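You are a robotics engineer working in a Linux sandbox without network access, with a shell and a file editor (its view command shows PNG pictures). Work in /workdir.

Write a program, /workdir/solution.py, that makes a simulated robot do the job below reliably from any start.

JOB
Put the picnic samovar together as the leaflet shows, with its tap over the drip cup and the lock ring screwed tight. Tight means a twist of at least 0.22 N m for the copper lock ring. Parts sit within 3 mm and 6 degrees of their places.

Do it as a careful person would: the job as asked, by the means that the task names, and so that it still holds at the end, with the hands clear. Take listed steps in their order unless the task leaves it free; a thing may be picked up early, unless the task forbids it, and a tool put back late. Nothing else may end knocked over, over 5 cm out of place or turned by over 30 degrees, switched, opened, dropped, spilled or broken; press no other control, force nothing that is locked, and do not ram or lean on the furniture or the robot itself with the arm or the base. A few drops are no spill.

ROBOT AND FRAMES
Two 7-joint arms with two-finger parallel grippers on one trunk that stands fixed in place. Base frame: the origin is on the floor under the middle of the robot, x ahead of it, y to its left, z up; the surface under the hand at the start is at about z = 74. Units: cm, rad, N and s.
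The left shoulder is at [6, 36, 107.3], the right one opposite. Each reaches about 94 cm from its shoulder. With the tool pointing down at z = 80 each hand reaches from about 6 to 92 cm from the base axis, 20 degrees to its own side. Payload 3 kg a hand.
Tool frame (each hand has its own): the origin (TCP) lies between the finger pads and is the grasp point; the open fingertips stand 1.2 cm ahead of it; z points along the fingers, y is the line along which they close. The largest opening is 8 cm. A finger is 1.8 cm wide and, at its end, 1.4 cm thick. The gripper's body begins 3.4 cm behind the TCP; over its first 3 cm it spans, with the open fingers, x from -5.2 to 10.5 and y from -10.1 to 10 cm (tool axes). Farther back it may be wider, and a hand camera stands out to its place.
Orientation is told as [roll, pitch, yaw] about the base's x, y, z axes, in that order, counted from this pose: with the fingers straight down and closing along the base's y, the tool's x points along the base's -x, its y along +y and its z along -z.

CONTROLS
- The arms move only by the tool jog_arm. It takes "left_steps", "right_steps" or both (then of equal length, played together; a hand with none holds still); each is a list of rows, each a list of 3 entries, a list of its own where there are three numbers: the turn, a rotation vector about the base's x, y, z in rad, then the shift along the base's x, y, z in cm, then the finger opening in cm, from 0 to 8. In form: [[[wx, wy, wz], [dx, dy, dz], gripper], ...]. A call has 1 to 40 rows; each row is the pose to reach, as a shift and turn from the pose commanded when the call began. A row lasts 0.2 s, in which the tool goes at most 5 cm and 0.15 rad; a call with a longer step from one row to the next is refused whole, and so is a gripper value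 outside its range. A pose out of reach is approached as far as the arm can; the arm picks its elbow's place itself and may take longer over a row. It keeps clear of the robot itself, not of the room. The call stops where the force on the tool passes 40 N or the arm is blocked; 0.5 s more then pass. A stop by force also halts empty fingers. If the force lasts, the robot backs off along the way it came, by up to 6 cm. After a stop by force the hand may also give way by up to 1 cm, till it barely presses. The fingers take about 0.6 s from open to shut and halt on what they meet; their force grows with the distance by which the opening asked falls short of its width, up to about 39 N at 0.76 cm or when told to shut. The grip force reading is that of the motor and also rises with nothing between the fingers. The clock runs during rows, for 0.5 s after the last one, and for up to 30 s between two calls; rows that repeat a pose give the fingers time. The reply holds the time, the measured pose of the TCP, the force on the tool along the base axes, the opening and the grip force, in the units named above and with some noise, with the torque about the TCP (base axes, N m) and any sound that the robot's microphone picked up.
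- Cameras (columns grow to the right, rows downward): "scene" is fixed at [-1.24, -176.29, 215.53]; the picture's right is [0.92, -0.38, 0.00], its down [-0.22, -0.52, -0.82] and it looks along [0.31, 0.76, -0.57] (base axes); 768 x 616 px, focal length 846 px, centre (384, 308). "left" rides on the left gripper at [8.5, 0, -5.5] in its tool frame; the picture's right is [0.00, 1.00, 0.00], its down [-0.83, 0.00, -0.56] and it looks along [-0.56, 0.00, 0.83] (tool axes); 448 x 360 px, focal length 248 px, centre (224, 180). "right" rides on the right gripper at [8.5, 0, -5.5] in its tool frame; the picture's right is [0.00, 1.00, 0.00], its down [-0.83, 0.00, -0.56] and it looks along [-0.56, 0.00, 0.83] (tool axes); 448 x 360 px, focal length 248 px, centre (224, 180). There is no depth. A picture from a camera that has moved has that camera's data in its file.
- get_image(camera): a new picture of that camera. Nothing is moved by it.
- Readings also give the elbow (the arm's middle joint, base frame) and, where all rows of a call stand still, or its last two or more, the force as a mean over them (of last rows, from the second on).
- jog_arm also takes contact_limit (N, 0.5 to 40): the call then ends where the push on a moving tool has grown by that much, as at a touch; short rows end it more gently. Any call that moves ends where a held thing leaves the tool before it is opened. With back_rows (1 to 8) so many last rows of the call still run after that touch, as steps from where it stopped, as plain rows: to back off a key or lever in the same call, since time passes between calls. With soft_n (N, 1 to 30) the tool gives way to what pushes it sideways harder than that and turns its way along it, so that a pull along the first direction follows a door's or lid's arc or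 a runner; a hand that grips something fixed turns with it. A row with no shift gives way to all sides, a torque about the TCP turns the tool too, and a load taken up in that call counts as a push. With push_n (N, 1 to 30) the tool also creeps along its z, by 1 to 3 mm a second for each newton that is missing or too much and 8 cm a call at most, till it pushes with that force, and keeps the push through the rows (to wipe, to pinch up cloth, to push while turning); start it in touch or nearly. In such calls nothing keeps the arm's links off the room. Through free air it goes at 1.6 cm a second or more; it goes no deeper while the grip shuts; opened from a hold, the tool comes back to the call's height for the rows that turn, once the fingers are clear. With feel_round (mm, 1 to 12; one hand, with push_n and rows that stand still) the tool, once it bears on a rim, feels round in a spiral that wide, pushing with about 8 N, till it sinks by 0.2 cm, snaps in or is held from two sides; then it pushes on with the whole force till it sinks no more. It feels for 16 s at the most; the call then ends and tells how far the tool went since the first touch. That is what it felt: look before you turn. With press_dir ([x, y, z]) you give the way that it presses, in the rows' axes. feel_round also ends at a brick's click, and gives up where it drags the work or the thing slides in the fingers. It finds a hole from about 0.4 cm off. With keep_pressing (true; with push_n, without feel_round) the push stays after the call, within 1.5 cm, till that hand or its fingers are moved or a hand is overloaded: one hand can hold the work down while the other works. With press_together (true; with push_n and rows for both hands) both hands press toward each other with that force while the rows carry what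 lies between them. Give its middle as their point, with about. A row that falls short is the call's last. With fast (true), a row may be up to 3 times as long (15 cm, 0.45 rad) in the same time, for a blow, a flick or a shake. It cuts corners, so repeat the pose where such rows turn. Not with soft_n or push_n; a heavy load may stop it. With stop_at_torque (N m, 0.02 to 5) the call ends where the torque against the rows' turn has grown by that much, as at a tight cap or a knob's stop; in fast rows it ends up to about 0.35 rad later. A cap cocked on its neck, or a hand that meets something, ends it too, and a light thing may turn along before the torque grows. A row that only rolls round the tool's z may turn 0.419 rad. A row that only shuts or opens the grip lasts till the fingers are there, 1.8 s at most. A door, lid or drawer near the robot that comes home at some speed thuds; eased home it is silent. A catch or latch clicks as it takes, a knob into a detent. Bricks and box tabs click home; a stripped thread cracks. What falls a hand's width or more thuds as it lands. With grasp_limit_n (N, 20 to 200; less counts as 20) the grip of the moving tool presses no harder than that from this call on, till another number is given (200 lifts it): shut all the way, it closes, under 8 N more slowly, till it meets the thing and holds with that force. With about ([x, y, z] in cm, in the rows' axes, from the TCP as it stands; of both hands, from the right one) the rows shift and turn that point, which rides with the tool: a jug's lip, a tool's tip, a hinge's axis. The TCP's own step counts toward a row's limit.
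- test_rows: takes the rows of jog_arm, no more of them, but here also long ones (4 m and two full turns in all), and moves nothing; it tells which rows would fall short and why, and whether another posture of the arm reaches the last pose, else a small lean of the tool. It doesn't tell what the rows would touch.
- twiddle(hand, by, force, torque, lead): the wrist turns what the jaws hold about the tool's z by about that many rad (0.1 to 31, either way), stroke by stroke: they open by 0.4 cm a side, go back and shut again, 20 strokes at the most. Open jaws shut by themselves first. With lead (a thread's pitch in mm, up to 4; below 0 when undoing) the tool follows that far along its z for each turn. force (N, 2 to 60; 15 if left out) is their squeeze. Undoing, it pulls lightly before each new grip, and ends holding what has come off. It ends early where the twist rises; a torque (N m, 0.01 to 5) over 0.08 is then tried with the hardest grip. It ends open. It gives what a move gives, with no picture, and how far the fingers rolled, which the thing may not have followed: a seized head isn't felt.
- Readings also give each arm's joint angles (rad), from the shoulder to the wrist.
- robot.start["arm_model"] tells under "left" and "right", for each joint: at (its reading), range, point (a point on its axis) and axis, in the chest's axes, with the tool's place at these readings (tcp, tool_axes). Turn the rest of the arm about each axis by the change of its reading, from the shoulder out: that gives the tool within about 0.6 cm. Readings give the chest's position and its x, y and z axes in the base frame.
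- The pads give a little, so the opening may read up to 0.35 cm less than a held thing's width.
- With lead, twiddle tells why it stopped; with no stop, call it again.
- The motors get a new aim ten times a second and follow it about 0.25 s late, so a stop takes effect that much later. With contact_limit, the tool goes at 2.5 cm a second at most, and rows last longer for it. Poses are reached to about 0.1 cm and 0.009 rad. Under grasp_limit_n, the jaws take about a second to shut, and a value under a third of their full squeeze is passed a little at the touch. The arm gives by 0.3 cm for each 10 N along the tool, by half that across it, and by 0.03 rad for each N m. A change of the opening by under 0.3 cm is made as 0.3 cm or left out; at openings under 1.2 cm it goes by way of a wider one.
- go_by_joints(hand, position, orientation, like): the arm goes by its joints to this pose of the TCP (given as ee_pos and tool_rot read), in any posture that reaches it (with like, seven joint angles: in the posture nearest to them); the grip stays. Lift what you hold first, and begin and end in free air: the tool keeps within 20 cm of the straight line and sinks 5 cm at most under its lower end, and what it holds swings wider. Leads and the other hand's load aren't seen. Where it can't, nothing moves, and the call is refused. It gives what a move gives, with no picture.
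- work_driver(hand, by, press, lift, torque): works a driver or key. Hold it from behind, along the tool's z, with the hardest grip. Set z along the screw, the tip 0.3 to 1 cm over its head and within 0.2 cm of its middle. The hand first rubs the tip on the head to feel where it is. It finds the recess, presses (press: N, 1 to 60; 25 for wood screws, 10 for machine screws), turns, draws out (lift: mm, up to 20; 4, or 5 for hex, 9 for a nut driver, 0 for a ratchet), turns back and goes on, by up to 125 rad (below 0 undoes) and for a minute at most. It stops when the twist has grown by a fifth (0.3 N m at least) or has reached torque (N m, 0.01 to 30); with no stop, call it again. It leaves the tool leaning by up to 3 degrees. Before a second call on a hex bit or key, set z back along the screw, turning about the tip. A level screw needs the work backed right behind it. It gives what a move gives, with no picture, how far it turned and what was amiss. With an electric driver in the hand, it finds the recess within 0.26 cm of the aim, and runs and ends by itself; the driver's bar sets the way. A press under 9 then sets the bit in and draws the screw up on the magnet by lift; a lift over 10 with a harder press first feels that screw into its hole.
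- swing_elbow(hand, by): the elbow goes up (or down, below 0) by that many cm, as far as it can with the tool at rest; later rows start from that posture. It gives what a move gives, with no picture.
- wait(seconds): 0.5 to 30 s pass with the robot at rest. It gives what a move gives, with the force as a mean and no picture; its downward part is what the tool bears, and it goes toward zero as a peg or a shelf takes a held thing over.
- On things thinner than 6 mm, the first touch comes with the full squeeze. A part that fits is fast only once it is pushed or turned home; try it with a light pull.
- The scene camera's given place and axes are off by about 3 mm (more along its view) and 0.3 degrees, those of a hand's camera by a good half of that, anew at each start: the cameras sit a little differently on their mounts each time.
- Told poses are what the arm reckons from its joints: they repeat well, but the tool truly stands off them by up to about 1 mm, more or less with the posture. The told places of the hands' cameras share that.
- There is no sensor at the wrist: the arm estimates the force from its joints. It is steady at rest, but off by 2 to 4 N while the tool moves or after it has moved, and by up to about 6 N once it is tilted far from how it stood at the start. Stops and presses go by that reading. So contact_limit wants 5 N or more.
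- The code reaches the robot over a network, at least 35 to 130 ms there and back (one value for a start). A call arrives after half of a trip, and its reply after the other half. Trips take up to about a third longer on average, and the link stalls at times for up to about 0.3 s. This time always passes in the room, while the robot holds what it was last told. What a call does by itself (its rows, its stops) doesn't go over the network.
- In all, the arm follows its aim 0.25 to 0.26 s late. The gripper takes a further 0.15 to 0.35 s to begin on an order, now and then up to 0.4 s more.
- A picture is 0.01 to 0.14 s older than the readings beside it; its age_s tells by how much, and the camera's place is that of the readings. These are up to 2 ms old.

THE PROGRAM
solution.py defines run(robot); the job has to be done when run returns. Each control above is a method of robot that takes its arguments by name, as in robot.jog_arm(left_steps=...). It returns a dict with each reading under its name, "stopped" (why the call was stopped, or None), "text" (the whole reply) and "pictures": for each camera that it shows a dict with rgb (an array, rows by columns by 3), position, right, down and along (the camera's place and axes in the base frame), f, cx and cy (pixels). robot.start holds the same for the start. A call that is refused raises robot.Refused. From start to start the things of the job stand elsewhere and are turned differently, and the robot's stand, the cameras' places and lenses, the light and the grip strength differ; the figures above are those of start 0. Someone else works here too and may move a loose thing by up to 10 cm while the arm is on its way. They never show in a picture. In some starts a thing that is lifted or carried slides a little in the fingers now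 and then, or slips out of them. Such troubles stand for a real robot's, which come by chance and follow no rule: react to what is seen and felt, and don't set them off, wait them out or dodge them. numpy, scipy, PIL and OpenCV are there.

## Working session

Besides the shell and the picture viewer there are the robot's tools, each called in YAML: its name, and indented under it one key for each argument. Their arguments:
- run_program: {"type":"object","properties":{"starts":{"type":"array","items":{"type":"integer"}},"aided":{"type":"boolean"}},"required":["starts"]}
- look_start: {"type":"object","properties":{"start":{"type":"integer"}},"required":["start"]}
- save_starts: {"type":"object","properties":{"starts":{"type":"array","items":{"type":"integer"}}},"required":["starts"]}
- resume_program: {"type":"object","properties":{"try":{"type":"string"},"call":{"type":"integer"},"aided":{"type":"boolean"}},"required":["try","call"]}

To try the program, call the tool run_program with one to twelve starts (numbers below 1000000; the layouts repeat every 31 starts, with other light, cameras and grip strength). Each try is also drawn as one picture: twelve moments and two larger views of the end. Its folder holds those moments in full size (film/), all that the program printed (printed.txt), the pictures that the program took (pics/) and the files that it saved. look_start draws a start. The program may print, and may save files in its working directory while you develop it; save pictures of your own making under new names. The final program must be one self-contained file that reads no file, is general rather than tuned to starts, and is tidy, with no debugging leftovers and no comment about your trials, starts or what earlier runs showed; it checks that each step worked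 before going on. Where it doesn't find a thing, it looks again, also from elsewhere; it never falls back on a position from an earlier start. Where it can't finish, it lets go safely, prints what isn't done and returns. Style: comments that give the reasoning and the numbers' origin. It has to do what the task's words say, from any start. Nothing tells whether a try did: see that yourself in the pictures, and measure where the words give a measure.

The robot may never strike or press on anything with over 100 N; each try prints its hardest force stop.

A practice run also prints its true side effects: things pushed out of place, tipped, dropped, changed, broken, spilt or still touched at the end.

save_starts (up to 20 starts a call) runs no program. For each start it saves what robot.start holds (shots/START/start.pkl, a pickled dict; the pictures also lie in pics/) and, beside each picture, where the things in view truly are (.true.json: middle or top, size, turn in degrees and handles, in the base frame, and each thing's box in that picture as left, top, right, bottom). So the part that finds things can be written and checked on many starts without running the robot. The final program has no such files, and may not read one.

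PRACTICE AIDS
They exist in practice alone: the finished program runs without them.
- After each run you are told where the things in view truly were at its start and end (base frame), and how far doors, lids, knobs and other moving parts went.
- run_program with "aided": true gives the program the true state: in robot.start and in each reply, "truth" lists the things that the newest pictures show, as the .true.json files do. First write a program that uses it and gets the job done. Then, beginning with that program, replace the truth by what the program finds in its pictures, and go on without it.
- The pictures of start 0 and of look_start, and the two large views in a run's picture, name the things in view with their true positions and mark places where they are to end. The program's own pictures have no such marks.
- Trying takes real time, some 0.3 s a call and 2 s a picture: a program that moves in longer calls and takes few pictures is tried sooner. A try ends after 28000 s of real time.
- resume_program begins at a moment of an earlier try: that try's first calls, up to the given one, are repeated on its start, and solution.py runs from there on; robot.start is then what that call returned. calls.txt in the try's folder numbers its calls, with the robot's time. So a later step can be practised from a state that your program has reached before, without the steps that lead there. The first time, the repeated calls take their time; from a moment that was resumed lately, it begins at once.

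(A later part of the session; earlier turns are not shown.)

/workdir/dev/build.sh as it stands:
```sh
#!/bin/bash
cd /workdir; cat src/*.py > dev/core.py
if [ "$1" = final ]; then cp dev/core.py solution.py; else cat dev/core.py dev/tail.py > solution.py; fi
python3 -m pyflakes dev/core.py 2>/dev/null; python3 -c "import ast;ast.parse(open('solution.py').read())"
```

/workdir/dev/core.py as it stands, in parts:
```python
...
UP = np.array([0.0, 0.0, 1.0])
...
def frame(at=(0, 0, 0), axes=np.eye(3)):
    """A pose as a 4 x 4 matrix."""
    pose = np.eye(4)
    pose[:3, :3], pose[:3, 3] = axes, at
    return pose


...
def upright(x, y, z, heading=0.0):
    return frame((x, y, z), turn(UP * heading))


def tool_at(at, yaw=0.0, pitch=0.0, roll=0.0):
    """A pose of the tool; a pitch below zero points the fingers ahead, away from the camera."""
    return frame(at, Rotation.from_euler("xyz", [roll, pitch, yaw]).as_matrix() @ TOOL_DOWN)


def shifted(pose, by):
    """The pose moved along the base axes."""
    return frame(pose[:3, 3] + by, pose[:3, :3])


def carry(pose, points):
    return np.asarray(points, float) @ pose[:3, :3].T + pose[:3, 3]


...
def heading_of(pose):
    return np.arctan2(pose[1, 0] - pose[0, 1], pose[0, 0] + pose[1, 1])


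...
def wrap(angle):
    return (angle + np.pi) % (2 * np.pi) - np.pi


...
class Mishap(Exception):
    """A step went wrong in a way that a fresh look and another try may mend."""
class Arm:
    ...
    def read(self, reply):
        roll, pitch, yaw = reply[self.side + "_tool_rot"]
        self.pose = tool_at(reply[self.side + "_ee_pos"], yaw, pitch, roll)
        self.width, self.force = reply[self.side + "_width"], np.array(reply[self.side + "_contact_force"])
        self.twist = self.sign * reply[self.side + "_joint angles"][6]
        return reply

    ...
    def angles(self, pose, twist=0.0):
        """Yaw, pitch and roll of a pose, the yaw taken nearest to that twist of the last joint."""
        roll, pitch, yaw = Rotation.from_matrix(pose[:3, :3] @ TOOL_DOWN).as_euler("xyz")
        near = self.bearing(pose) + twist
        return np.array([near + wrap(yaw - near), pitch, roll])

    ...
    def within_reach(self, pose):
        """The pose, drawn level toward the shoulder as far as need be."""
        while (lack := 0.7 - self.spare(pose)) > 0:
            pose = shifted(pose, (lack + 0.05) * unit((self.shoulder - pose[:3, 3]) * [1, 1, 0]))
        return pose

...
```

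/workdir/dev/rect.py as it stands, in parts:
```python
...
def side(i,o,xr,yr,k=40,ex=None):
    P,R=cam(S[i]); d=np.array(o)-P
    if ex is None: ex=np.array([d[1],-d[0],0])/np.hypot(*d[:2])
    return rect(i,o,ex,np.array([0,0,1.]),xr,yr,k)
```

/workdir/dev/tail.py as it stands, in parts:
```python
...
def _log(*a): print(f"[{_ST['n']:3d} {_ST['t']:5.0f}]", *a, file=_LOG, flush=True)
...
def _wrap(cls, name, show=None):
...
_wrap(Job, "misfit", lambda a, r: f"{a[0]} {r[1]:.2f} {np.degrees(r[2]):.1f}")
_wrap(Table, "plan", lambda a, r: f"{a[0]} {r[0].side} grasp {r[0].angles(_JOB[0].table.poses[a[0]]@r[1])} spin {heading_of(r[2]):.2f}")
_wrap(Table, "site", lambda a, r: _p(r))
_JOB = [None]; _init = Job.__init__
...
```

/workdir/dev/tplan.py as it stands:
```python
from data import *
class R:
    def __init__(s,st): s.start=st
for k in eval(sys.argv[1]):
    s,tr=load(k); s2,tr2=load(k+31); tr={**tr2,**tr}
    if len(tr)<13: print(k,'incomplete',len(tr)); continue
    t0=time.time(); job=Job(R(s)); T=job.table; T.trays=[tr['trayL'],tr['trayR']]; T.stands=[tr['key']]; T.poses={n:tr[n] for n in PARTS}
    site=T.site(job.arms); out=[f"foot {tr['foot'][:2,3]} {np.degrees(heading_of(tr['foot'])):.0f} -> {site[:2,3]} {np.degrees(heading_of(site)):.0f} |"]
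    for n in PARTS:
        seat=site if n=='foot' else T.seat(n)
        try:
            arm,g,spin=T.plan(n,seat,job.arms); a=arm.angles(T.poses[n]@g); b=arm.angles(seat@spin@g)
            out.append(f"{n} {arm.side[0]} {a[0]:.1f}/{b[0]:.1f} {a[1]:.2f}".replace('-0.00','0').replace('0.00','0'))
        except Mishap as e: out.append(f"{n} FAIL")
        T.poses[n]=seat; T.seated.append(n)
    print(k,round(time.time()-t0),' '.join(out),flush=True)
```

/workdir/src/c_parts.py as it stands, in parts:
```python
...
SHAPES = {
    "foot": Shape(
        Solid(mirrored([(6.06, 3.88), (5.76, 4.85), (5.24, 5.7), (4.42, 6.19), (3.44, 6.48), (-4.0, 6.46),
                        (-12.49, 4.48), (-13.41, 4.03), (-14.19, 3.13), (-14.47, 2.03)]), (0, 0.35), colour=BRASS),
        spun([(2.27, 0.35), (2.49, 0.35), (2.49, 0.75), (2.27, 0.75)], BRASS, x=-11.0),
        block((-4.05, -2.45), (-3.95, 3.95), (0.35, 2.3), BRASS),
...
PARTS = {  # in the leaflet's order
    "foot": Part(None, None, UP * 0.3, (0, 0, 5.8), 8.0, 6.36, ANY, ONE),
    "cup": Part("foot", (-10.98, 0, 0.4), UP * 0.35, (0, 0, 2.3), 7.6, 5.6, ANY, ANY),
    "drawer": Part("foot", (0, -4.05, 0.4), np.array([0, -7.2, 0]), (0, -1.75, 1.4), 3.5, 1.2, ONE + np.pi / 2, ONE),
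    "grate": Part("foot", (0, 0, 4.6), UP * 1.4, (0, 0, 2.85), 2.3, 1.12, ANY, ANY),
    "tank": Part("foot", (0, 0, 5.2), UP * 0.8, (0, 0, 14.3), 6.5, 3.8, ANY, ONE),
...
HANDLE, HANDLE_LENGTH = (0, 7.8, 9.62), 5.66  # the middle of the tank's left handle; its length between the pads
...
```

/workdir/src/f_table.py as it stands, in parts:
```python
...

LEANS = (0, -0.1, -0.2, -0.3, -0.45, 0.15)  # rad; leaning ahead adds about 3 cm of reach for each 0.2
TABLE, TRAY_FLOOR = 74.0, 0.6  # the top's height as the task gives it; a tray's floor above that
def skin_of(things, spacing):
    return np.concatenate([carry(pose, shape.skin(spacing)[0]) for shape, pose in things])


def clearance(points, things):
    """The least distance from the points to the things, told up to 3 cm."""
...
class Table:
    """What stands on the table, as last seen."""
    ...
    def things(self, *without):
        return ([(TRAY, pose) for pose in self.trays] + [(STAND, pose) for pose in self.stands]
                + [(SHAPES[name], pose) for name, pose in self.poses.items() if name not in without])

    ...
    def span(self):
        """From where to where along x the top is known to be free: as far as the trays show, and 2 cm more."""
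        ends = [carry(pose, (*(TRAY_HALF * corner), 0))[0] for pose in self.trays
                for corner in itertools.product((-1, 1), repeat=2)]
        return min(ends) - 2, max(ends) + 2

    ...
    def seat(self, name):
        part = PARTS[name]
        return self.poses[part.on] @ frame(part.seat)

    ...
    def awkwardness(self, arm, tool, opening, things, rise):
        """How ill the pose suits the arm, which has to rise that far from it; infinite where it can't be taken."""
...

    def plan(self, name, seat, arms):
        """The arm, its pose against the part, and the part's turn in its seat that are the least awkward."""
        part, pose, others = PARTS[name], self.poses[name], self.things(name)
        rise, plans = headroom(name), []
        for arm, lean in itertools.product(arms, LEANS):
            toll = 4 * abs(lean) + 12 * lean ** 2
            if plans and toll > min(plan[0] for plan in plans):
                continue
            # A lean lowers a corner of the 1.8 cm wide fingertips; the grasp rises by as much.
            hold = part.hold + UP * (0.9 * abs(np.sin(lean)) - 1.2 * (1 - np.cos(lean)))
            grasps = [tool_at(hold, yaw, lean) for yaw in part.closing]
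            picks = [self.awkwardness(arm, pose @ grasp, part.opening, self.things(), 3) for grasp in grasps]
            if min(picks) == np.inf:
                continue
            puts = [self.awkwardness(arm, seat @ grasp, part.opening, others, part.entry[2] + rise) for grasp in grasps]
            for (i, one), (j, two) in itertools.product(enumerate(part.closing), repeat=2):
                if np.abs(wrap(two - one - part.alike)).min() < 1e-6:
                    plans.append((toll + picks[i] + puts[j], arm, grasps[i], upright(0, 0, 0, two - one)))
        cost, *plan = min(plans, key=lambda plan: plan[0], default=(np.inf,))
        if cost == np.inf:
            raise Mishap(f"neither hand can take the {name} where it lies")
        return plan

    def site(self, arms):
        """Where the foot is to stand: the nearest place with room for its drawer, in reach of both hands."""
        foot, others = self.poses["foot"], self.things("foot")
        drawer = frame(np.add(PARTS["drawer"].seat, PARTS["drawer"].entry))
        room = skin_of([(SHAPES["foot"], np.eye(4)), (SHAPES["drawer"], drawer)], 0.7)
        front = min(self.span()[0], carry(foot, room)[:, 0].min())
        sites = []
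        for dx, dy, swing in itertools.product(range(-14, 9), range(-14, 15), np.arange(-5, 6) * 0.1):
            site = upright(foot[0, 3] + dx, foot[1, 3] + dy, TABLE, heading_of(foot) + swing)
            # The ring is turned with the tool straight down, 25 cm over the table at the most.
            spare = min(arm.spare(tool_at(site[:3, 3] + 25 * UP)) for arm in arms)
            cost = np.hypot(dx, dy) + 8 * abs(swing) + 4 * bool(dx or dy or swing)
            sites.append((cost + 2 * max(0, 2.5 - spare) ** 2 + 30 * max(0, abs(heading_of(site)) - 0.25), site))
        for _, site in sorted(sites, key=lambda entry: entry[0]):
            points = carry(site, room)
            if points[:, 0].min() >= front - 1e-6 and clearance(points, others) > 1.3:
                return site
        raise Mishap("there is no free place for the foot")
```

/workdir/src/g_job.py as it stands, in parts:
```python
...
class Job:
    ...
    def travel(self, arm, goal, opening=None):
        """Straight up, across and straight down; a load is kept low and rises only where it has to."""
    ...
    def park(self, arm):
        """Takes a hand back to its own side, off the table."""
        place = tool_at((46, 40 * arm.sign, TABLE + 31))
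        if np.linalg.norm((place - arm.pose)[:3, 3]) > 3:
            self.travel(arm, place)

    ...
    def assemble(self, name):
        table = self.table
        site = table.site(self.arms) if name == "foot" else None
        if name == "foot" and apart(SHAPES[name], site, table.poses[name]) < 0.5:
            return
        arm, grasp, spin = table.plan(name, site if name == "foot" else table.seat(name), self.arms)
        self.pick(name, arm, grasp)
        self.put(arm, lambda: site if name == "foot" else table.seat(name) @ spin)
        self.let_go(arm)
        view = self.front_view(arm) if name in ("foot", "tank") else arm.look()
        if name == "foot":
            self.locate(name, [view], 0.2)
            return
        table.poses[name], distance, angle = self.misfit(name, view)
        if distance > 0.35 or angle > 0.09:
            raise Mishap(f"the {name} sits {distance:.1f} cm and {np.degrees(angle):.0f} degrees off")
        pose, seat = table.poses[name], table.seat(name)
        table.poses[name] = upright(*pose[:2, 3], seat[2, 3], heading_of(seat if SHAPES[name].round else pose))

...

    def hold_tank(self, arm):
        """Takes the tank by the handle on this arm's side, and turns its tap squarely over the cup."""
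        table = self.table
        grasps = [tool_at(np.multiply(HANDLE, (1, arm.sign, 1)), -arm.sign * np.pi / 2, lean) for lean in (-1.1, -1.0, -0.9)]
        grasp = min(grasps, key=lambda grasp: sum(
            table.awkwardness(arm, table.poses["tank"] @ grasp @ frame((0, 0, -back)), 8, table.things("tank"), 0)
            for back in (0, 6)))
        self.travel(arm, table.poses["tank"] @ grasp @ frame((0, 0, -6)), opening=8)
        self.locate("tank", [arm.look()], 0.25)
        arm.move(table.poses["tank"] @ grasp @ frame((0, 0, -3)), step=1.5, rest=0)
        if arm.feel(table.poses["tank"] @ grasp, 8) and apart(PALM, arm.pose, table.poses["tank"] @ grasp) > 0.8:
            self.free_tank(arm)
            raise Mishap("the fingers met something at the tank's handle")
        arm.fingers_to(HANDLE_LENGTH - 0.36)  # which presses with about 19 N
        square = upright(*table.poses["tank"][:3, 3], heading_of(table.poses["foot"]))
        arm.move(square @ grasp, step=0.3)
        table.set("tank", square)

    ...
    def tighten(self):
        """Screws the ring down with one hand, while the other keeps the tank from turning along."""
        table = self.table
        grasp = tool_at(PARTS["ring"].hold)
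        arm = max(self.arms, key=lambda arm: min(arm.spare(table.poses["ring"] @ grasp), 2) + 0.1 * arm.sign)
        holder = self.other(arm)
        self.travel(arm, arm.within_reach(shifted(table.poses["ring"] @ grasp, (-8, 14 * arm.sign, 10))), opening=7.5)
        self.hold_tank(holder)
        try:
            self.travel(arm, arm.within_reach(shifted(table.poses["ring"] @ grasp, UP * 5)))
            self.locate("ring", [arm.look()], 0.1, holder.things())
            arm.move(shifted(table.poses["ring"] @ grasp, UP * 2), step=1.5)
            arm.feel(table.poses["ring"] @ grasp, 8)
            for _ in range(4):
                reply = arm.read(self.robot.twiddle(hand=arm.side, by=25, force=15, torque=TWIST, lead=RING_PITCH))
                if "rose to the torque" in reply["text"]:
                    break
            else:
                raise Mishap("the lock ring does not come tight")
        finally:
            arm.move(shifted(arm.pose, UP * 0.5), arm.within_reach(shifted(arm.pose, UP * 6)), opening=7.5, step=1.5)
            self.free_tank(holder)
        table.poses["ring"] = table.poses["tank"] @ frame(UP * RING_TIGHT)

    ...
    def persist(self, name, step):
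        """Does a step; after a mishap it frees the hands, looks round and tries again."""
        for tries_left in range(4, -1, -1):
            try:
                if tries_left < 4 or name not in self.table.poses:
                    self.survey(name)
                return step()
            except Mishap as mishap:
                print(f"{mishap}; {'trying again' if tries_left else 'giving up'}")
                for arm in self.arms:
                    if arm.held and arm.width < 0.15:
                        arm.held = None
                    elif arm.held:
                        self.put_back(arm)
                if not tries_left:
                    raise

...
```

```bash
cd /workdir && python3 - <<'E'
s=open('src/f_table.py').read()
a=s.index('    def plan(self, name, seat, arms):')
s=s[:a]+'''    def plan(self, name, seat, arms):
        """The least awkward way to move a part: its cost, the arm, the tool's pose against the part,
        and the part's turn in its seat."""
        part, pose, others = PARTS[name], self.poses[name], self.things(name)
        stops = [seat] if part.entry[2] else [seat, seat @ frame(part.entry)]
        best = (np.inf, None, None, None)
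        for lean, arm in itertools.product(LEANS, arms):
            toll = 4 * abs(lean) + 12 * lean ** 2
            if toll > best[0]:
                continue
            # A lean lowers a corner of the 1.8 cm wide fingertips; the grasp rises by as much.
            hold = part.hold + UP * (0.9 * abs(np.sin(lean)) - 1.2 * (1 - np.cos(lean)))
            grasps = [tool_at(hold, yaw, lean) for yaw in part.closing]
            picks = [self.awkwardness(arm, pose @ grasp, part.opening, self.things(), 3) for grasp in grasps]
            if toll + min(picks) >= best[0]:
                continue
            puts = [sum(self.awkwardness(arm, stop @ grasp, part.opening, others, part.entry[2] + 3) for stop in stops)
                    for grasp in grasps]
            for (i, one), (j, two) in itertools.product(enumerate(part.closing), repeat=2):
                if toll + picks[i] + puts[j] < best[0] and np.abs(wrap(two - one - part.alike)).min() < 1e-6:
                    best = toll + picks[i] + puts[j], arm, grasps[i], upright(0, 0, 0, two - one)
        return best

    def plan_twist(self, arms):
        """The least awkward way to turn the ring: its cost, the arm that turns, the arm that holds the
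        tank, and that one's pose against the tank, from the side at the handle nearest to it."""
        plans, over_ring = [], tool_at(self.poses["ring"][:3, 3] + PARTS["ring"].hold)
        for (turner, holder), lean in itertools.product((arms, arms[::-1]), (-1.1, -1.0, -0.9)):
            grasp = tool_at(np.multiply(HANDLE, (1, holder.sign, 1)), -holder.sign * np.pi / 2, lean)
            cost = sum(self.awkwardness(holder, self.poses["tank"] @ grasp @ frame((0, 0, -back)), 8, self.things("tank"), 0)
                       for back in (0, 6))
            # The turning hand has to point straight down, so it can't lean for more reach.
            spare = turner.spare(over_ring)
            cost += 5 * (lean + 1.1) + (2 * max(0, 2 - spare) ** 2 if spare > 0.3 else np.inf)
            plans.append((cost, turner, holder, grasp))
        return min(plans, key=lambda plan: plan[0])

    def rehearse(self, site, arms):
        """How awkward the steps with little choice of grasp would be with the foot at that site."""
        trial, cost = copy.deepcopy(self), 0
        trial.poses["foot"] = site
        for name in ("cup", "drawer", "grate", "tank", "key", "lid", "ring"):
            if name in ("drawer", "key") and name in trial.poses:
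                cost += trial.plan(name, trial.seat(name), arms)[0]
            trial.poses[name] = trial.seat(name)
        return cost + trial.plan_twist(arms)[0]

    def site(self, arms):
        """Where the foot is to stand: near where it is, with room for the hands and in reach of both."""
        foot, others = self.poses["foot"], self.things("foot")
        drawer = frame(np.add(PARTS["drawer"].seat, PARTS["drawer"].entry))
        room = skin_of([(SHAPES["foot"], np.eye(4)), (SHAPES["drawer"], drawer)], 0.7)
        front = min(self.span()[0], carry(foot, room)[:, 0].min())
        sites = []
        for dx, dy, swing in itertools.product(np.arange(-10, 7) * 1.5, np.arange(-10, 11) * 1.5, np.arange(-4, 5) * 0.12):
            site = upright(foot[0, 3] + dx, foot[1, 3] + dy, TABLE, heading_of(foot) + swing)
            spare = min(arm.spare(tool_at(site[:3, 3] + 22 * UP)) for arm in arms)
            cost = 0.5 * np.hypot(dx, dy) + 4 * abs(swing) + 3 * bool(dx or dy or swing)
            sites.append((cost + max(0, 1 - spare) ** 2 + 15 * max(0, abs(heading_of(site)) - 0.25), site))
        rehearsed = []
        for cost, site in sorted(sites, key=lambda entry: entry[0]):
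            points = carry(site, room)
            if points[:, 0].min() >= front - 1e-6 and clearance(points, others) > 1.3:
                rehearsed.append((cost + self.rehearse(site, arms), site))
                if sum(entry[0] < np.inf for entry in rehearsed) == 20:
                    break
        cost, site = min(rehearsed, key=lambda entry: entry[0], default=(np.inf, None))
        if cost == np.inf:
            raise Mishap("there is no free place for the foot")
        return site


'''
s=s.replace("LEANS = (0, -0.1, -0.2, -0.3, -0.45, 0.15)","LEANS = (0, -0.1, -0.2, -0.3, -0.45, -0.6, 0.15)")
open('src/f_table.py','w').write(s)
s=open('src/g_job.py').read()
s=s.replace('''        arm, grasp, spin = table.plan(name, site if name == "foot" else table.seat(name), self.arms)
''','''        cost, arm, grasp, spin = table.plan(name, site if name == "foot" else table.seat(name), self.arms)
        if cost == np.inf:
            raise Mishap(f"neither hand can take the {name} where it lies")
''')
a=s.index('        grasps = [tool_at(np.multiply(HANDLE'); b=s.index('        self.travel(arm, table.poses["tank"] @ grasp @ frame((0, 0, -6))')
s=s[:a]+s[b:]
s=s.replace("def hold_tank(self, arm):","def hold_tank(self, arm, grasp):")
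a=s.index('        arm = max(self.arms, key=lambda arm: min(arm.spare'); b=s.index('        try:\n            self.travel(arm, arm.within_reach(shifted(table.poses["ring"] @ grasp, UP * 5)))')
s=s[:a]+'''        cost, arm, holder, handle = table.plan_twist(self.arms)
        if cost == np.inf:
            raise Mishap("the hands have no room to turn the lock ring")
        self.park(arm)
        self.hold_tank(holder, handle)
'''+s[b:]
s=s.replace('''            self.travel(arm, arm.within_reach(shifted(table.poses["ring"] @ grasp, UP * 5)))
''','''            self.travel(arm, arm.within_reach(shifted(table.poses["ring"] @ grasp, UP * 6)), opening=7.5)
''')
open('src/g_job.py','w').write(s)
s=open('dev/tail.py').read()
s=s.replace('''_wrap(Table, "plan", lambda a, r: f"{a[0]} {r[0].side} grasp {r[0].angles(_JOB[0].table.poses[a[0]]@r[1])} spin {heading_of(r[2]):.2f}")''','''_plan = Table.plan
def _myplan(self, name, seat, arms):
    r = _plan(self, name, seat, arms)
    if self is _JOB[0].table and r[1]: _log(f"PLAN {name} cost {r[0]:.1f} {r[1].side} grasp {r[1].angles(self.poses[name]@r[2])} spin {heading_of(r[3]):.2f}")
    return r
Table.plan = _myplan''')
open('dev/tail.py','w').write(s)
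s=open('dev/tplan.py').read()
s=s.replace("arm,g,spin=T.plan(n,seat,job.arms);","c,arm,g,spin=T.plan(n,seat,job.arms); assert arm;").replace("except Mishap","except AssertionError").replace('''f"{n} {arm.side[0]} {a[0]:.1f}/{b[0]:.1f} {a[1]:.2f}"''','''f"{n[:3]} {arm.side[0]} {c:.0f} {a[1]:.2f}"''')
s=s.replace("T.seated.append(n)","T.seated.append(n)\n        if n=='ring': c,a,b,g=T.plan_twist(job.arms); out.append(f'TW {a.side[0]} {c:.0f}')")
open('dev/tplan.py','w').write(s)
E
sh dev/build.sh; (OMP_NUM_THREADS=1 python3 dev/tplan.py "range(10)" > /tmp/s1 2>&1 & OMP_NUM_THREADS=1 python3 dev/tplan.py "range(10,20)" > /tmp/s2 2>&1; wait); cat /tmp/s1 /tmp/s2
```

```text
0 8 foot [76.27 -0.22] -3 -> [74.77 -0.22] -10 | foo r 1 -0.10 cup l 1 -0.10 dra r 10 -0.20 gra l 3 -0.10 tan l 1 0 key l 3 -0.30 lid r 4 0 rin l 3 0 TW l 1 cro r 1 0 pot r 1 -0.10 cov r 1 -0.10
1 7 foot [84.45 -7.46] -19 -> [73.95 -4.46] -12 | foo r 3 -0.30 cup l 1 -0.10 dra r 10 -0.20 gra l 3 -0.10 tan l 1 -0.10 key l 3 -0.30 lid r 4 0 rin l 3 -0.10 TW r 2 cro r 0 0 pot r 0 0 cov r 1 0
2 7 foot [76.48  0.13] -1 -> [74.98  0.13] -8 | foo r 1 -0.10 cup l 1 -0.10 dra r 10 -0.20 gra l 3 -0.10 tan l 1 0 key l 3 -0.30 lid r 4 -0.10 rin l 3 0 TW l 1 cro r 1 -0.10 pot r 1 -0.10 cov r 1 -0.10
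3 6 foot [83.88  0.91] -18 -> [76.38  0.91] -11 | foo l 5 -0.45 cup l 1 -0.10 dra r 9 -0.20 gra l 3 -0.10 tan l 1 -0.10 key l 3 -0.30 lid r 4 -0.10 rin l 3 -0.10 TW l 1 cro r 1 -0.10 pot r 2 -0.20 cov r 2 -0.20
4 8 foot [73.88 -4.37] -1 -> [73.88 -1.37] -8 | foo r 0 0 cup l 1 -0.10 dra r 10 -0.20 gra l 3 -0.10 tan l 1 0 key l 3 -0.30 lid r 3 0 rin l 2 0 TW l 1 cro r 0 0 pot r 1 -0.10 cov r 1 -0.10
5 6 foot [75.25 -2.31] -7 -> [75.25 -0.81] -14 | foo r 0 0 cup l 1 -0.10 dra r 9 -0.20 gra l 3 -0.10 tan l 1 -0.10 key l 3 -0.30 lid r 4 0 rin l 3 -0.10 TW l 1 cro r 1 -0.10 pot r 1 -0.10 cov r 1 -0.10
6 6 foot [ 81.32 -11.05] 16 -> [75.32 -3.55] 9 | foo r 1 -0.10 cup l 1 -0.10 dra r 10 -0.20 gra l 3 -0.10 tan l 1 -0.10 key r 3 -0.30 lid r 5 -0.20 rin l 3 -0.10 TW r 1 cro r 0 0 pot r 1 -0.10 cov r 1 -0.10
7 5 foot [85.07  8.69] 4 -> [74.57  4.19] -3 | foo l 3 -0.30 cup l 1 -0.10 dra r 10 -0.20 gra l 3 -0.10 tan l 1 0 key l 3 -0.30 lid r 5 -0.10 rin l 2 0 TW l 1 cro r 1 -0.10 pot r 2 -0.20 cov r 2 -0.20
8 5 foot [72.77  4.64] 13 -> [72.77  4.64] -1 | foo l 0 0 cup l 1 -0.10 dra r 10 -0.20 gra l 3 -0.10 tan l 0 0 key l 3 -0.30 lid r 4 -0.10 rin l 2 0 TW l 1 cro r 1 -0.10 pot r 1 -0.10 cov r 2 -0.10
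9 6 foot [78.42  0.15] -16 -> [75.42  0.15] -16 | foo l 1 -0.10 cup l 1 -0.10 dra r 9 -0.20 gra l 3 -0.10 tan l 1 0 key l 3 -0.30 lid r 4 -0.10 rin l 3 -0.10 TW l 1 cro r 1 -0.10 pot r 1 -0.10 cov r 2 -0.10
10 52 foot [79.92  3.79] 30 -> [75.42  2.29] 2 | foo l 1 -0.10 cup l 1 0 dra r 14 -0.10 gra l 3 -0.10 tan l 1 -0.10 key l 3 -0.30 lid r 6 -0.20 rin l 2 0 TW l 1 cro r 1 -0.10 pot r 2 -0.20 cov r 2 -0.20
11 8 foot [73.39 -6.87] -25 -> [73.39  0.63] -11 | foo r 0 0 cup l 2 -0.20 dra r 10 -0.20 gra l 3 -0.10 tan l 0 0 key l 3 -0.30 lid r 3 0 rin l 2 0 TW l 1 cro r 0 0 pot r 1 -0.10 cov r 1 -0.10
12 6 foot [83.57 -7.84] -13 -> [74.57 -0.34] -13 | foo r 2 -0.20 cup l 1 -0.10 dra r 10 -0.20 gra l 3 -0.10 tan l 1 0 key l 3 -0.30 lid r 4 -0.10 rin l 3 0 TW l 1 cro r 1 0 pot r 1 -0.10 cov r 1 -0.10
13 5 foot [ 78.76 -12.71] -14 -> [72.76 -6.71] -14 | foo r 0 0 cup l 1 -0.10 dra r 10 -0.20 gra l 4 -0.10 tan l 1 -0.10 key l 3 -0.30 lid r 4 0 rin l 3 -0.10 TW r 2 cro r 0 0 pot r 0 0 cov r 1 0
14 5 foot [ 79.19 -10.37] -12 -> [73.19 -5.87] -12 | foo r 0 0 cup l 2 -0.20 dra r 10 -0.20 gra l 3 -0.10 tan l 1 -0.10 key l 3 -0.30 lid r 4 0 rin l 3 -0.10 TW r 1 cro r 0 0 pot r 0 0 cov r 1 0
15 6 foot [82.74 -9.92] 15 -> [75.24 -3.92] 1 | foo r 1 -0.20 cup l 1 -0.10 dra r 10 -0.20 gra l 4 -0.10 tan l 1 -0.10 key l 4 -0.30 lid r 5 -0.20 rin l 3 -0.10 TW r 1 cro r 0 0 pot r 1 -0.10 cov r 1 -0.10
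16 5 foot [84.37 -4.24] -13 -> [73.87  4.76] -13 | foo r 3 -0.30 cup l 1 -0.10 dra r 9 -0.20 gra l 3 -0.10 tan l 0 0 key l 3 -0.30 lid r 4 -0.10 rin l 2 0 TW l 1 cro r 1 -0.10 pot r 2 -0.20 cov r 2 -0.20
17 7 foot [73.08 -6.55] -2 -> [73.08 -0.55] -9 | foo r 0 0 cup l 1 -0.10 dra r 10 -0.20 gra l 3 -0.10 tan l 0 0 key l 3 -0.30 lid r 3 0 rin l 2 0 TW l 1 cro r 0 0 pot r 1 0 cov r 1 -0.10
18 6 foot [79.32 -5.65] 16 -> [76.32 -1.15] -5 | foo r 1 -0.10 cup l 1 -0.10 dra r 10 -0.20 gra l 3 -0.10 tan l 1 -0.10 key l 3 -0.30 lid r 5 -0.10 rin l 3 -0.10 TW r 1 cro r 1 -0.10 pot r 1 -0.10 cov r 2 -0.20
19 6 foot [80.76 -5.46] -5 -> [74.76 -0.96] -12 | foo r 1 -0.10 cup l 1 -0.10 dra r 10 -0.20 gra l 3 -0.10 tan l 1 0 key l 3 -0.30 lid r 4 -0.10 rin l 3 -0.10 TW l 1 cro r 1 0 pot r 1 -0.10 cov r 1 -0.10
```

```bash
cd /workdir && sed -i 's/3 \* bool(dx or dy or swing)/5 * bool(dx or dy or swing)/' src/f_table.py && sh dev/build.sh
```

```text
(no output)
```

run_program:
  starts: [0]
  aided: true

```text
start 0: the program ran to its end; ended at 74 s after 39 calls; force stops 0; side effects: picnic samovar base is still touched; picture: runs/013_start0/film.png
truly, at the start (base frame, cm): samovar foot middle [72.1, 0.0, 77.0], turned -93.0 degrees; ash drawer middle [63.3, -31.0, 75.6], turned -87.0 degrees; samovar tank middle [77.9, 32.2, 82.5], turned -91.0 degrees; iron grate middle [73.6, 19.8, 76.0], turned -91.0 degrees; samovar ring lid middle [82.3, -40.5, 75.9], turned -87.0 degrees; tap key middle [64.6, 20.0, 77.2], turned -91.0 degrees; brass drip cup middle [64.2, 27.0, 75.9], turned -91.0 degrees; samovar crown middle [72.4, -43.0, 76.1], turned -87.0 degrees; blue china cover middle [63.9, -43.0, 76.1], turned -87.0 degrees; blue china pot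 middle [76.1, -28.6, 77.5], turned -87.0 degrees; copper lock ring middle [64.1, 35.5, 75.2], turned -91.0 degrees; samovar tank tray middle [74.7, 28.3, 74.9], turned -91.0 degrees; china teapot tray middle [73.5, -35.0, 74.7], turned -87.0 degrees
truly, at the end (base frame, cm): samovar foot middle [70.1, -1.0, 78.0], turned -92.0 degrees; ash drawer middle [63.3, -31.0, 75.6], turned -87.0 degrees; samovar tank middle [77.9, 32.2, 82.5], turned -91.0 degrees; iron grate middle [73.6, 19.8, 76.0], turned -91.0 degrees; samovar ring lid middle [82.3, -40.5, 75.9], turned -87.0 degrees; tap key middle [64.6, 20.0, 77.2], turned -91.0 degrees; brass drip cup middle [64.2, 27.0, 75.9], turned -91.0 degrees; samovar crown middle [72.4, -43.0, 76.1], turned -87.0 degrees; blue china cover middle [63.9, -43.0, 76.1], turned -87.0 degrees; blue china pot middle [76.1, -28.6, 77.5], turned -87.0 degrees; copper lock ring middle [64.1, 35.5, 75.2], turned -91.0 degrees; samovar tank tray middle [74.7, 28.3, 74.9], turned -91.0 degrees; samovar leaflet middle [106.0, -11.1, 87.3], turned -80.0 degrees; china teapot tray middle [73.5, -35.0, 74.7], turned -87.0 degrees
the right arm was held up: out of reach; trying again
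Not done: the right arm was held up: out of reach
calls 39 time 74.3 pictures 8
```

```bash
cd /workdir && ls runs/013_start0; grep -v search runs/013_start0/log.txt | cut -c1-230
```

```text
calls.txt
film
film.png
log.txt
pics
printed.txt
shots.pkl
solution.py
[  0     0] SURVEY foot
[  1     1]   jog_ r 3  [59.98, -31.95, 104.02] [-0.002, -0.004, 0.002] F [-3.4, 0.7, 0.2] w 8.01 0.0  
[  2     2]   jog_ r 2  [60.02, -32.04, 103.99] [0.0, 0.005, 0.0] F [-3.0, 0.7, 0.9] w 8.01 0.2  
[  3     2]   look 0 right
[  4     3]   jog_ l 1  [59.39, 24.43, 102.35] [0.0, 0.0, 0.0] F [0.0, -2.0, -1.1] w 8.01 0.0  
[  5     4]   jog_ l 2  [60.03, 29.98, 103.94] [-0.002, 0.0, -0.002] F [0.1, -1.9, -0.1] w 8.01 0.1  
[  6     5]   jog_ l 2  [59.96, 30.03, 103.96] [0.0, 0.0, 0.0] F [-0.1, -1.4, -0.2] w 8.01 0.0  
[  7     5]   look 1 left
[  7     5] PARK right
[  8     7]   jog_ r 5  [46.02, -39.93, 104.94] [0.001, -0.002, 0.0] F [-3.8, 0.5, -0.6] w 8.01 0.0  
[  9     8]   jog_ r 2  [45.96, -40.02, 105.06] [0.0, 0.0, 0.0] F [-3.8, -0.4, 0.0] w 8.01 0.0  
[ 10    10]   jog_ l 8  [60.01, 0.99, 104.02] [0.004, 0.002, 0.0] F [0.5, -0.8, 0.5] w 8.01 0.1  
[ 11    11]   jog_ l 2  [60.02, 1.02, 104.03] [0.0, 0.0, 0.0] F [0.4, -0.8, 0.4] w 8.01 0.0  
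[ 12    11]   look 2 left
[ 12    11]     fit tray [0, 1, 2] s0.4 sup 0.61 sh 1.00 n1743 [ 73.02 -34.79  74.11] h-176.6 t0.0 d[ 0.02  0.05 -0.06] 
[ 12    11]     fit tray [0, 1, 2] s0.4 sup 0.50 sh 1.00 n1968 [74.21 28.39 73.99] h-1.0 t0.0 d[ 0.04 -0.08 -0.09] 
[ 12    11]     fit lid [0, 1, 2] s0.2 sup 0.71 sh 1.00 n491 [ 82.55 -40.57  74.61] h0.0 t0.0 d[-0.02  0.   -0.  ] ERR [ 0.25 -0.07  0.01] h-0.0 tt0
[ 12    11]     fit foot [0, 1, 2] s0.2 sup 0.66 sh 1.00 n2876 [76.42 -0.24 73.99] h-2.6 t0.0 d[-0.05 -0.02  0.12] ERR [ 0.14 -0.02 -0.01] h0.4 tt0
[ 12    11]     fit pot [0, 1, 2] s0.2 sup 0.58 sh 1.00 n851 [ 76.26 -28.85  74.61] h3.1 t0.0 d[-0.03  0.    0.  ] ERR [ 0.15 -0.05  0.01] h0.1 tt0
[ 12    11]     fit tank [0, 1, 2] s0.2 sup 0.58 sh 1.00 n1436 [80.85 32.21 74.54] h-1.0 t0.0 d[-0.08  0.01  0.09] ERR [ 0.08  0.06 -0.06] h0.0 tt0
[ 12    11]     fit cover [0, 1, 2] s0.2 sup 0.89 sh 1.00 n121 [ 64.   -43.04  74.7 ] h-0.0 t0.0 d[-0.01  0.01  0.04] ERR [ 0.1  -0.04  0.1 ] h-0.0 tt0
[ 12    11]     fit ring [0, 1, 2] s0.2 sup 0.90 sh 1.00 n195 [64.07 35.51 74.6 ] h-0.0 t0.0 d[-0.03 -0.    0.06] ERR [-0.03  0.01  0.  ] h0.0 tt0
[ 12    11]     fit crown [0, 1, 2] s0.2 sup 0.75 sh 1.00 n313 [ 72.63 -43.12  74.65] h-0.0 t0.0 d[-0.02  0.01  0.03] ERR [ 0.23 -0.12  0.05] h-0.0 tt0
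[ 12    11]     fit grate [0, 1, 2] s0.2 sup 0.70 sh 1.00 n305 [73.58 19.8  74.58] h-0.0 t0.0 d[-0.01 -0.   -0.  ] ERR [-0.02  0.   -0.02] h0.0 tt0
[ 12    11]     fit key [0, 1, 2] s0.2 sup 0.63 sh 1.00 n263 [64.57 19.99 74.6 ] h177.7 t0.0 d[-0.01 -0.02  0.02] ERR [-0.03 -0.01  0.  ] h178.7 tt0
[ 12    11]     fit cup [0, 1, 2] s0.2 sup 0.69 sh 1.00 n513 [64.2  27.   74.54] h0.0 t0.0 d[ 0.    0.02 -0.02] ERR [-0.   -0.   -0.06] h0.0 tt0
[ 12    11]     fit drawer [0, 1, 2] s0.2 sup 0.62 sh 1.00 n627 [ 63.44 -32.89  74.71] h3.7 t0.0 d[-0.01  0.01  0.04] ERR [ 0.04 -0.02  0.11] h0.7 tt0
[ 12    11] SITE [74.92 -0.24 74.  ] h-9.5 t0.0
[ 12    11] PLAN foot cost 0.6 right grasp [ 0.48 -0.1  -0.  ] spin 0.00
[ 12    11] PICK foot right 
[ 12    11] PARK left
[ 13    44]   jog_ l 11  [45.91, 39.99, 105.02] [-0.003, -0.002, -0.002] F [0.5, -1.3, 0.4] w 8.01 0.1  
[ 14    44]   jog_ l 2  [46.1, 40.03, 105.02] [0.0, 0.0, 0.0] F [0.2, -0.7, 0.2] w 8.01 0.1  
[ 15    48]   jog_ r 14  [76.44, -0.18, 90.06] [-0.005, -0.096, 0.478] F [-3.3, 0.6, 0.5] w 8.01 0.1  
[ 16    49]   jog_ r 3  [76.38, -0.33, 86.26] [0.002, -0.103, 0.478] F [-2.9, 0.5, -0.7] w 8.01 0.1  
[ 17    49]   look 3 right
[ 17    49]     fit foot [3] s0.35 sup 0.81 sh 0.76 n684 [76.41 -0.08 73.99] h-2.4 t0.0 d[-0.01  0.17  0.01] ERR [ 0.13  0.14 -0.01] h0.6 tt0
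[ 18    51]   jog_ r 4  [76.45, -0.09, 82.04] [0.002, -0.103, 0.478] F [-3.1, 0.5, 1.9] w 8.01 0.1  
[ 19    52]   jog_ r 6 {'contact_limit': 8} [76.4, -0.04, 79.89] [0.002, -0.103, 0.478] F [-0.9, 0.2, -0.7] w 8.01 0.1  
[ 20    52]   look 4 right
[ 20    52]     fit foot [3, 4] s0.1 sup 0.73 sh 0.76 n1374 [76.36 -0.09 74.06] h-2.6 t0.0 d[-0.04 -0.02  0.07] ERR [0.09 0.13 0.06] h0.4 tt0
[ 21    54]   jog_ r 3  [76.39, -0.04, 79.9] [0.002, -0.103, 0.485] F [-0.9, 0.1, -0.8] w 6.38 39.2  
[ 22    55]   jog_ r 3  [76.44, -0.08, 81.78] [0.0, -0.096, 0.484] F [-5.0, 1.1, -11.0] w 6.38 38.9  
[ 22    55] PUT right 
[ 23    56]   jog_ r 1  [76.38, -0.07, 82.44] [-0.002, -0.098, 0.484] F [-2.5, 0.1, -12.3] w 6.38 38.6  
[ 24    57]   jog_ r 2  [74.96, -0.2, 83.62] [0.002, -0.099, 0.363] F [-4.2, 0.5, -11.2] w 6.38 39.2  
[ 25    58]   jog_ r 2  [75.03, -0.28, 83.74] [0.005, -0.106, 0.363] F [-2.5, 0.4, -11.1] w 6.38 39.1  
[ 26    58]   look 5 right
[ 26    58]     fit foot* [5] s0.06 sup 0.32 sh 0.76 n698 [75.29 -0.24 78.02] h-8.8 t1.8 d[0.3  0.04 0.12] ERR [-0.14 -0.08  3.12] h0.2 tt11
[ 26    58]     fit foot* [5] s0.35 sup 0.69 sh 0.77 n635 [76.04  0.14 77.97] h-8.3 t10.7 d[1.04 0.41 0.07] ERR [0.61 0.29 3.07] h0.7 tt11
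[ 27    61]   jog_ r 8  [74.9, -0.19, 81.05] [-0.005, 0.084, 0.348] F [-3.6, -0.6, -9.7] w 6.38 38.8  
[ 28    61]   look 6 right
[ 28    61]     fit foot* [6] s0.06 sup 0.55 sh 0.78 n640 [75.1  -0.16 75.26] h-9.9 t1.3 d[0.21 0.06 0.08] ERR [0.08 0.07 1.36] h0.1 tt5
[ 28    61]     fit foot* [6] s0.35 sup 0.77 sh 0.79 n650 [75.44 -0.09 75.17] h-9.9 t5.2 d[ 0.55  0.13 -0.01] ERR [0.42 0.14 1.27] h0.1 tt5
[ 29    63]   jog_ r 8  [74.68, -0.37, 80.7] [0.009, 0.152, 0.349] F [-3.0, 2.0, -11.9] w 6.38 38.8  
[ 30    64]   jog_ r 7 {'contact_limit': 6} [74.47, -0.44, 80.17] [0.0, 0.161, 0.356] F [-1.2, 0.6, -11.6] w 6.38 39.1  
[ 31    65]   jog_ r 1  [74.49, -0.43, 80.21] [0.0, 0.159, 0.356] F [-1.0, 0.6, -11.7] w 6.38 39.4  
[ 32    66]   jog_ r 3  [74.47, -0.45, 80.35] [0.003, 0.162, 0.347] F [-1.9, 0.1, -12.0] w 6.38 39.0  
[ 33    66]   look 7 right
[ 33    66]     fit foot* [7] s0.06 sup 0.77 sh 0.80 n651 [74.65 -0.41 74.46] h-10.5 t1.8 d[0.1  0.05 0.01] ERR [0.24 0.02 0.46] h-0.5 tt2
[ 33    66]     fit foot* [7] s0.35 sup 0.77 sh 0.80 n650 [74.66 -0.41 74.46] h-10.5 t1.8 d[0.1  0.05 0.01] ERR [0.24 0.02 0.46] h-0.5 tt2
[ 34    67]   jog_ r 4  [74.36, -0.42, 80.42] [0.009, 0.167, 0.358] F [-1.9, -0.3, -11.4] w 6.38 38.9  
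[ 35    68]   jog_ r 7 {'contact_limit': 9} [74.31, -0.58, 80.22] [0.009, 0.171, 0.356] F [-2.2, -0.8, -9.9] w 6.38 38.6  
[ 35    68] MISHAP in put the right arm was held up: out of reach
[ 35    68] PUT_BACK right
[ 36    70]   jog_ r 2  [73.67, -0.83, 82.7] [0.005, 0.171, 0.358] F [-2.8, -1.3, -11.7] w 6.38 38.6  
[ 37    71]   jog_ r 2  [73.53, -1.6, 82.55] [0.004, 0.195, 0.478] F [-3.8, -1.0, -10.6] w 6.38 39.0  
[ 38    72]   jog_ r 2  [73.44, -1.49, 82.41] [0.003, 0.192, 0.492] F [-2.8, -1.0, -11.0] w 6.38 39.0  
[ 39    74]   jog_ r 20 {'contact_limit': 6.0} [74.15, -1.2, 81.31] [0.005, 0.194, 0.49] F [-2.8, 1.0, -11.0] w 6.38 39.2  
[ 39    74] MISHAP in put_back the right arm was held up: out of reach
[ 39    74] END 109 s real
```

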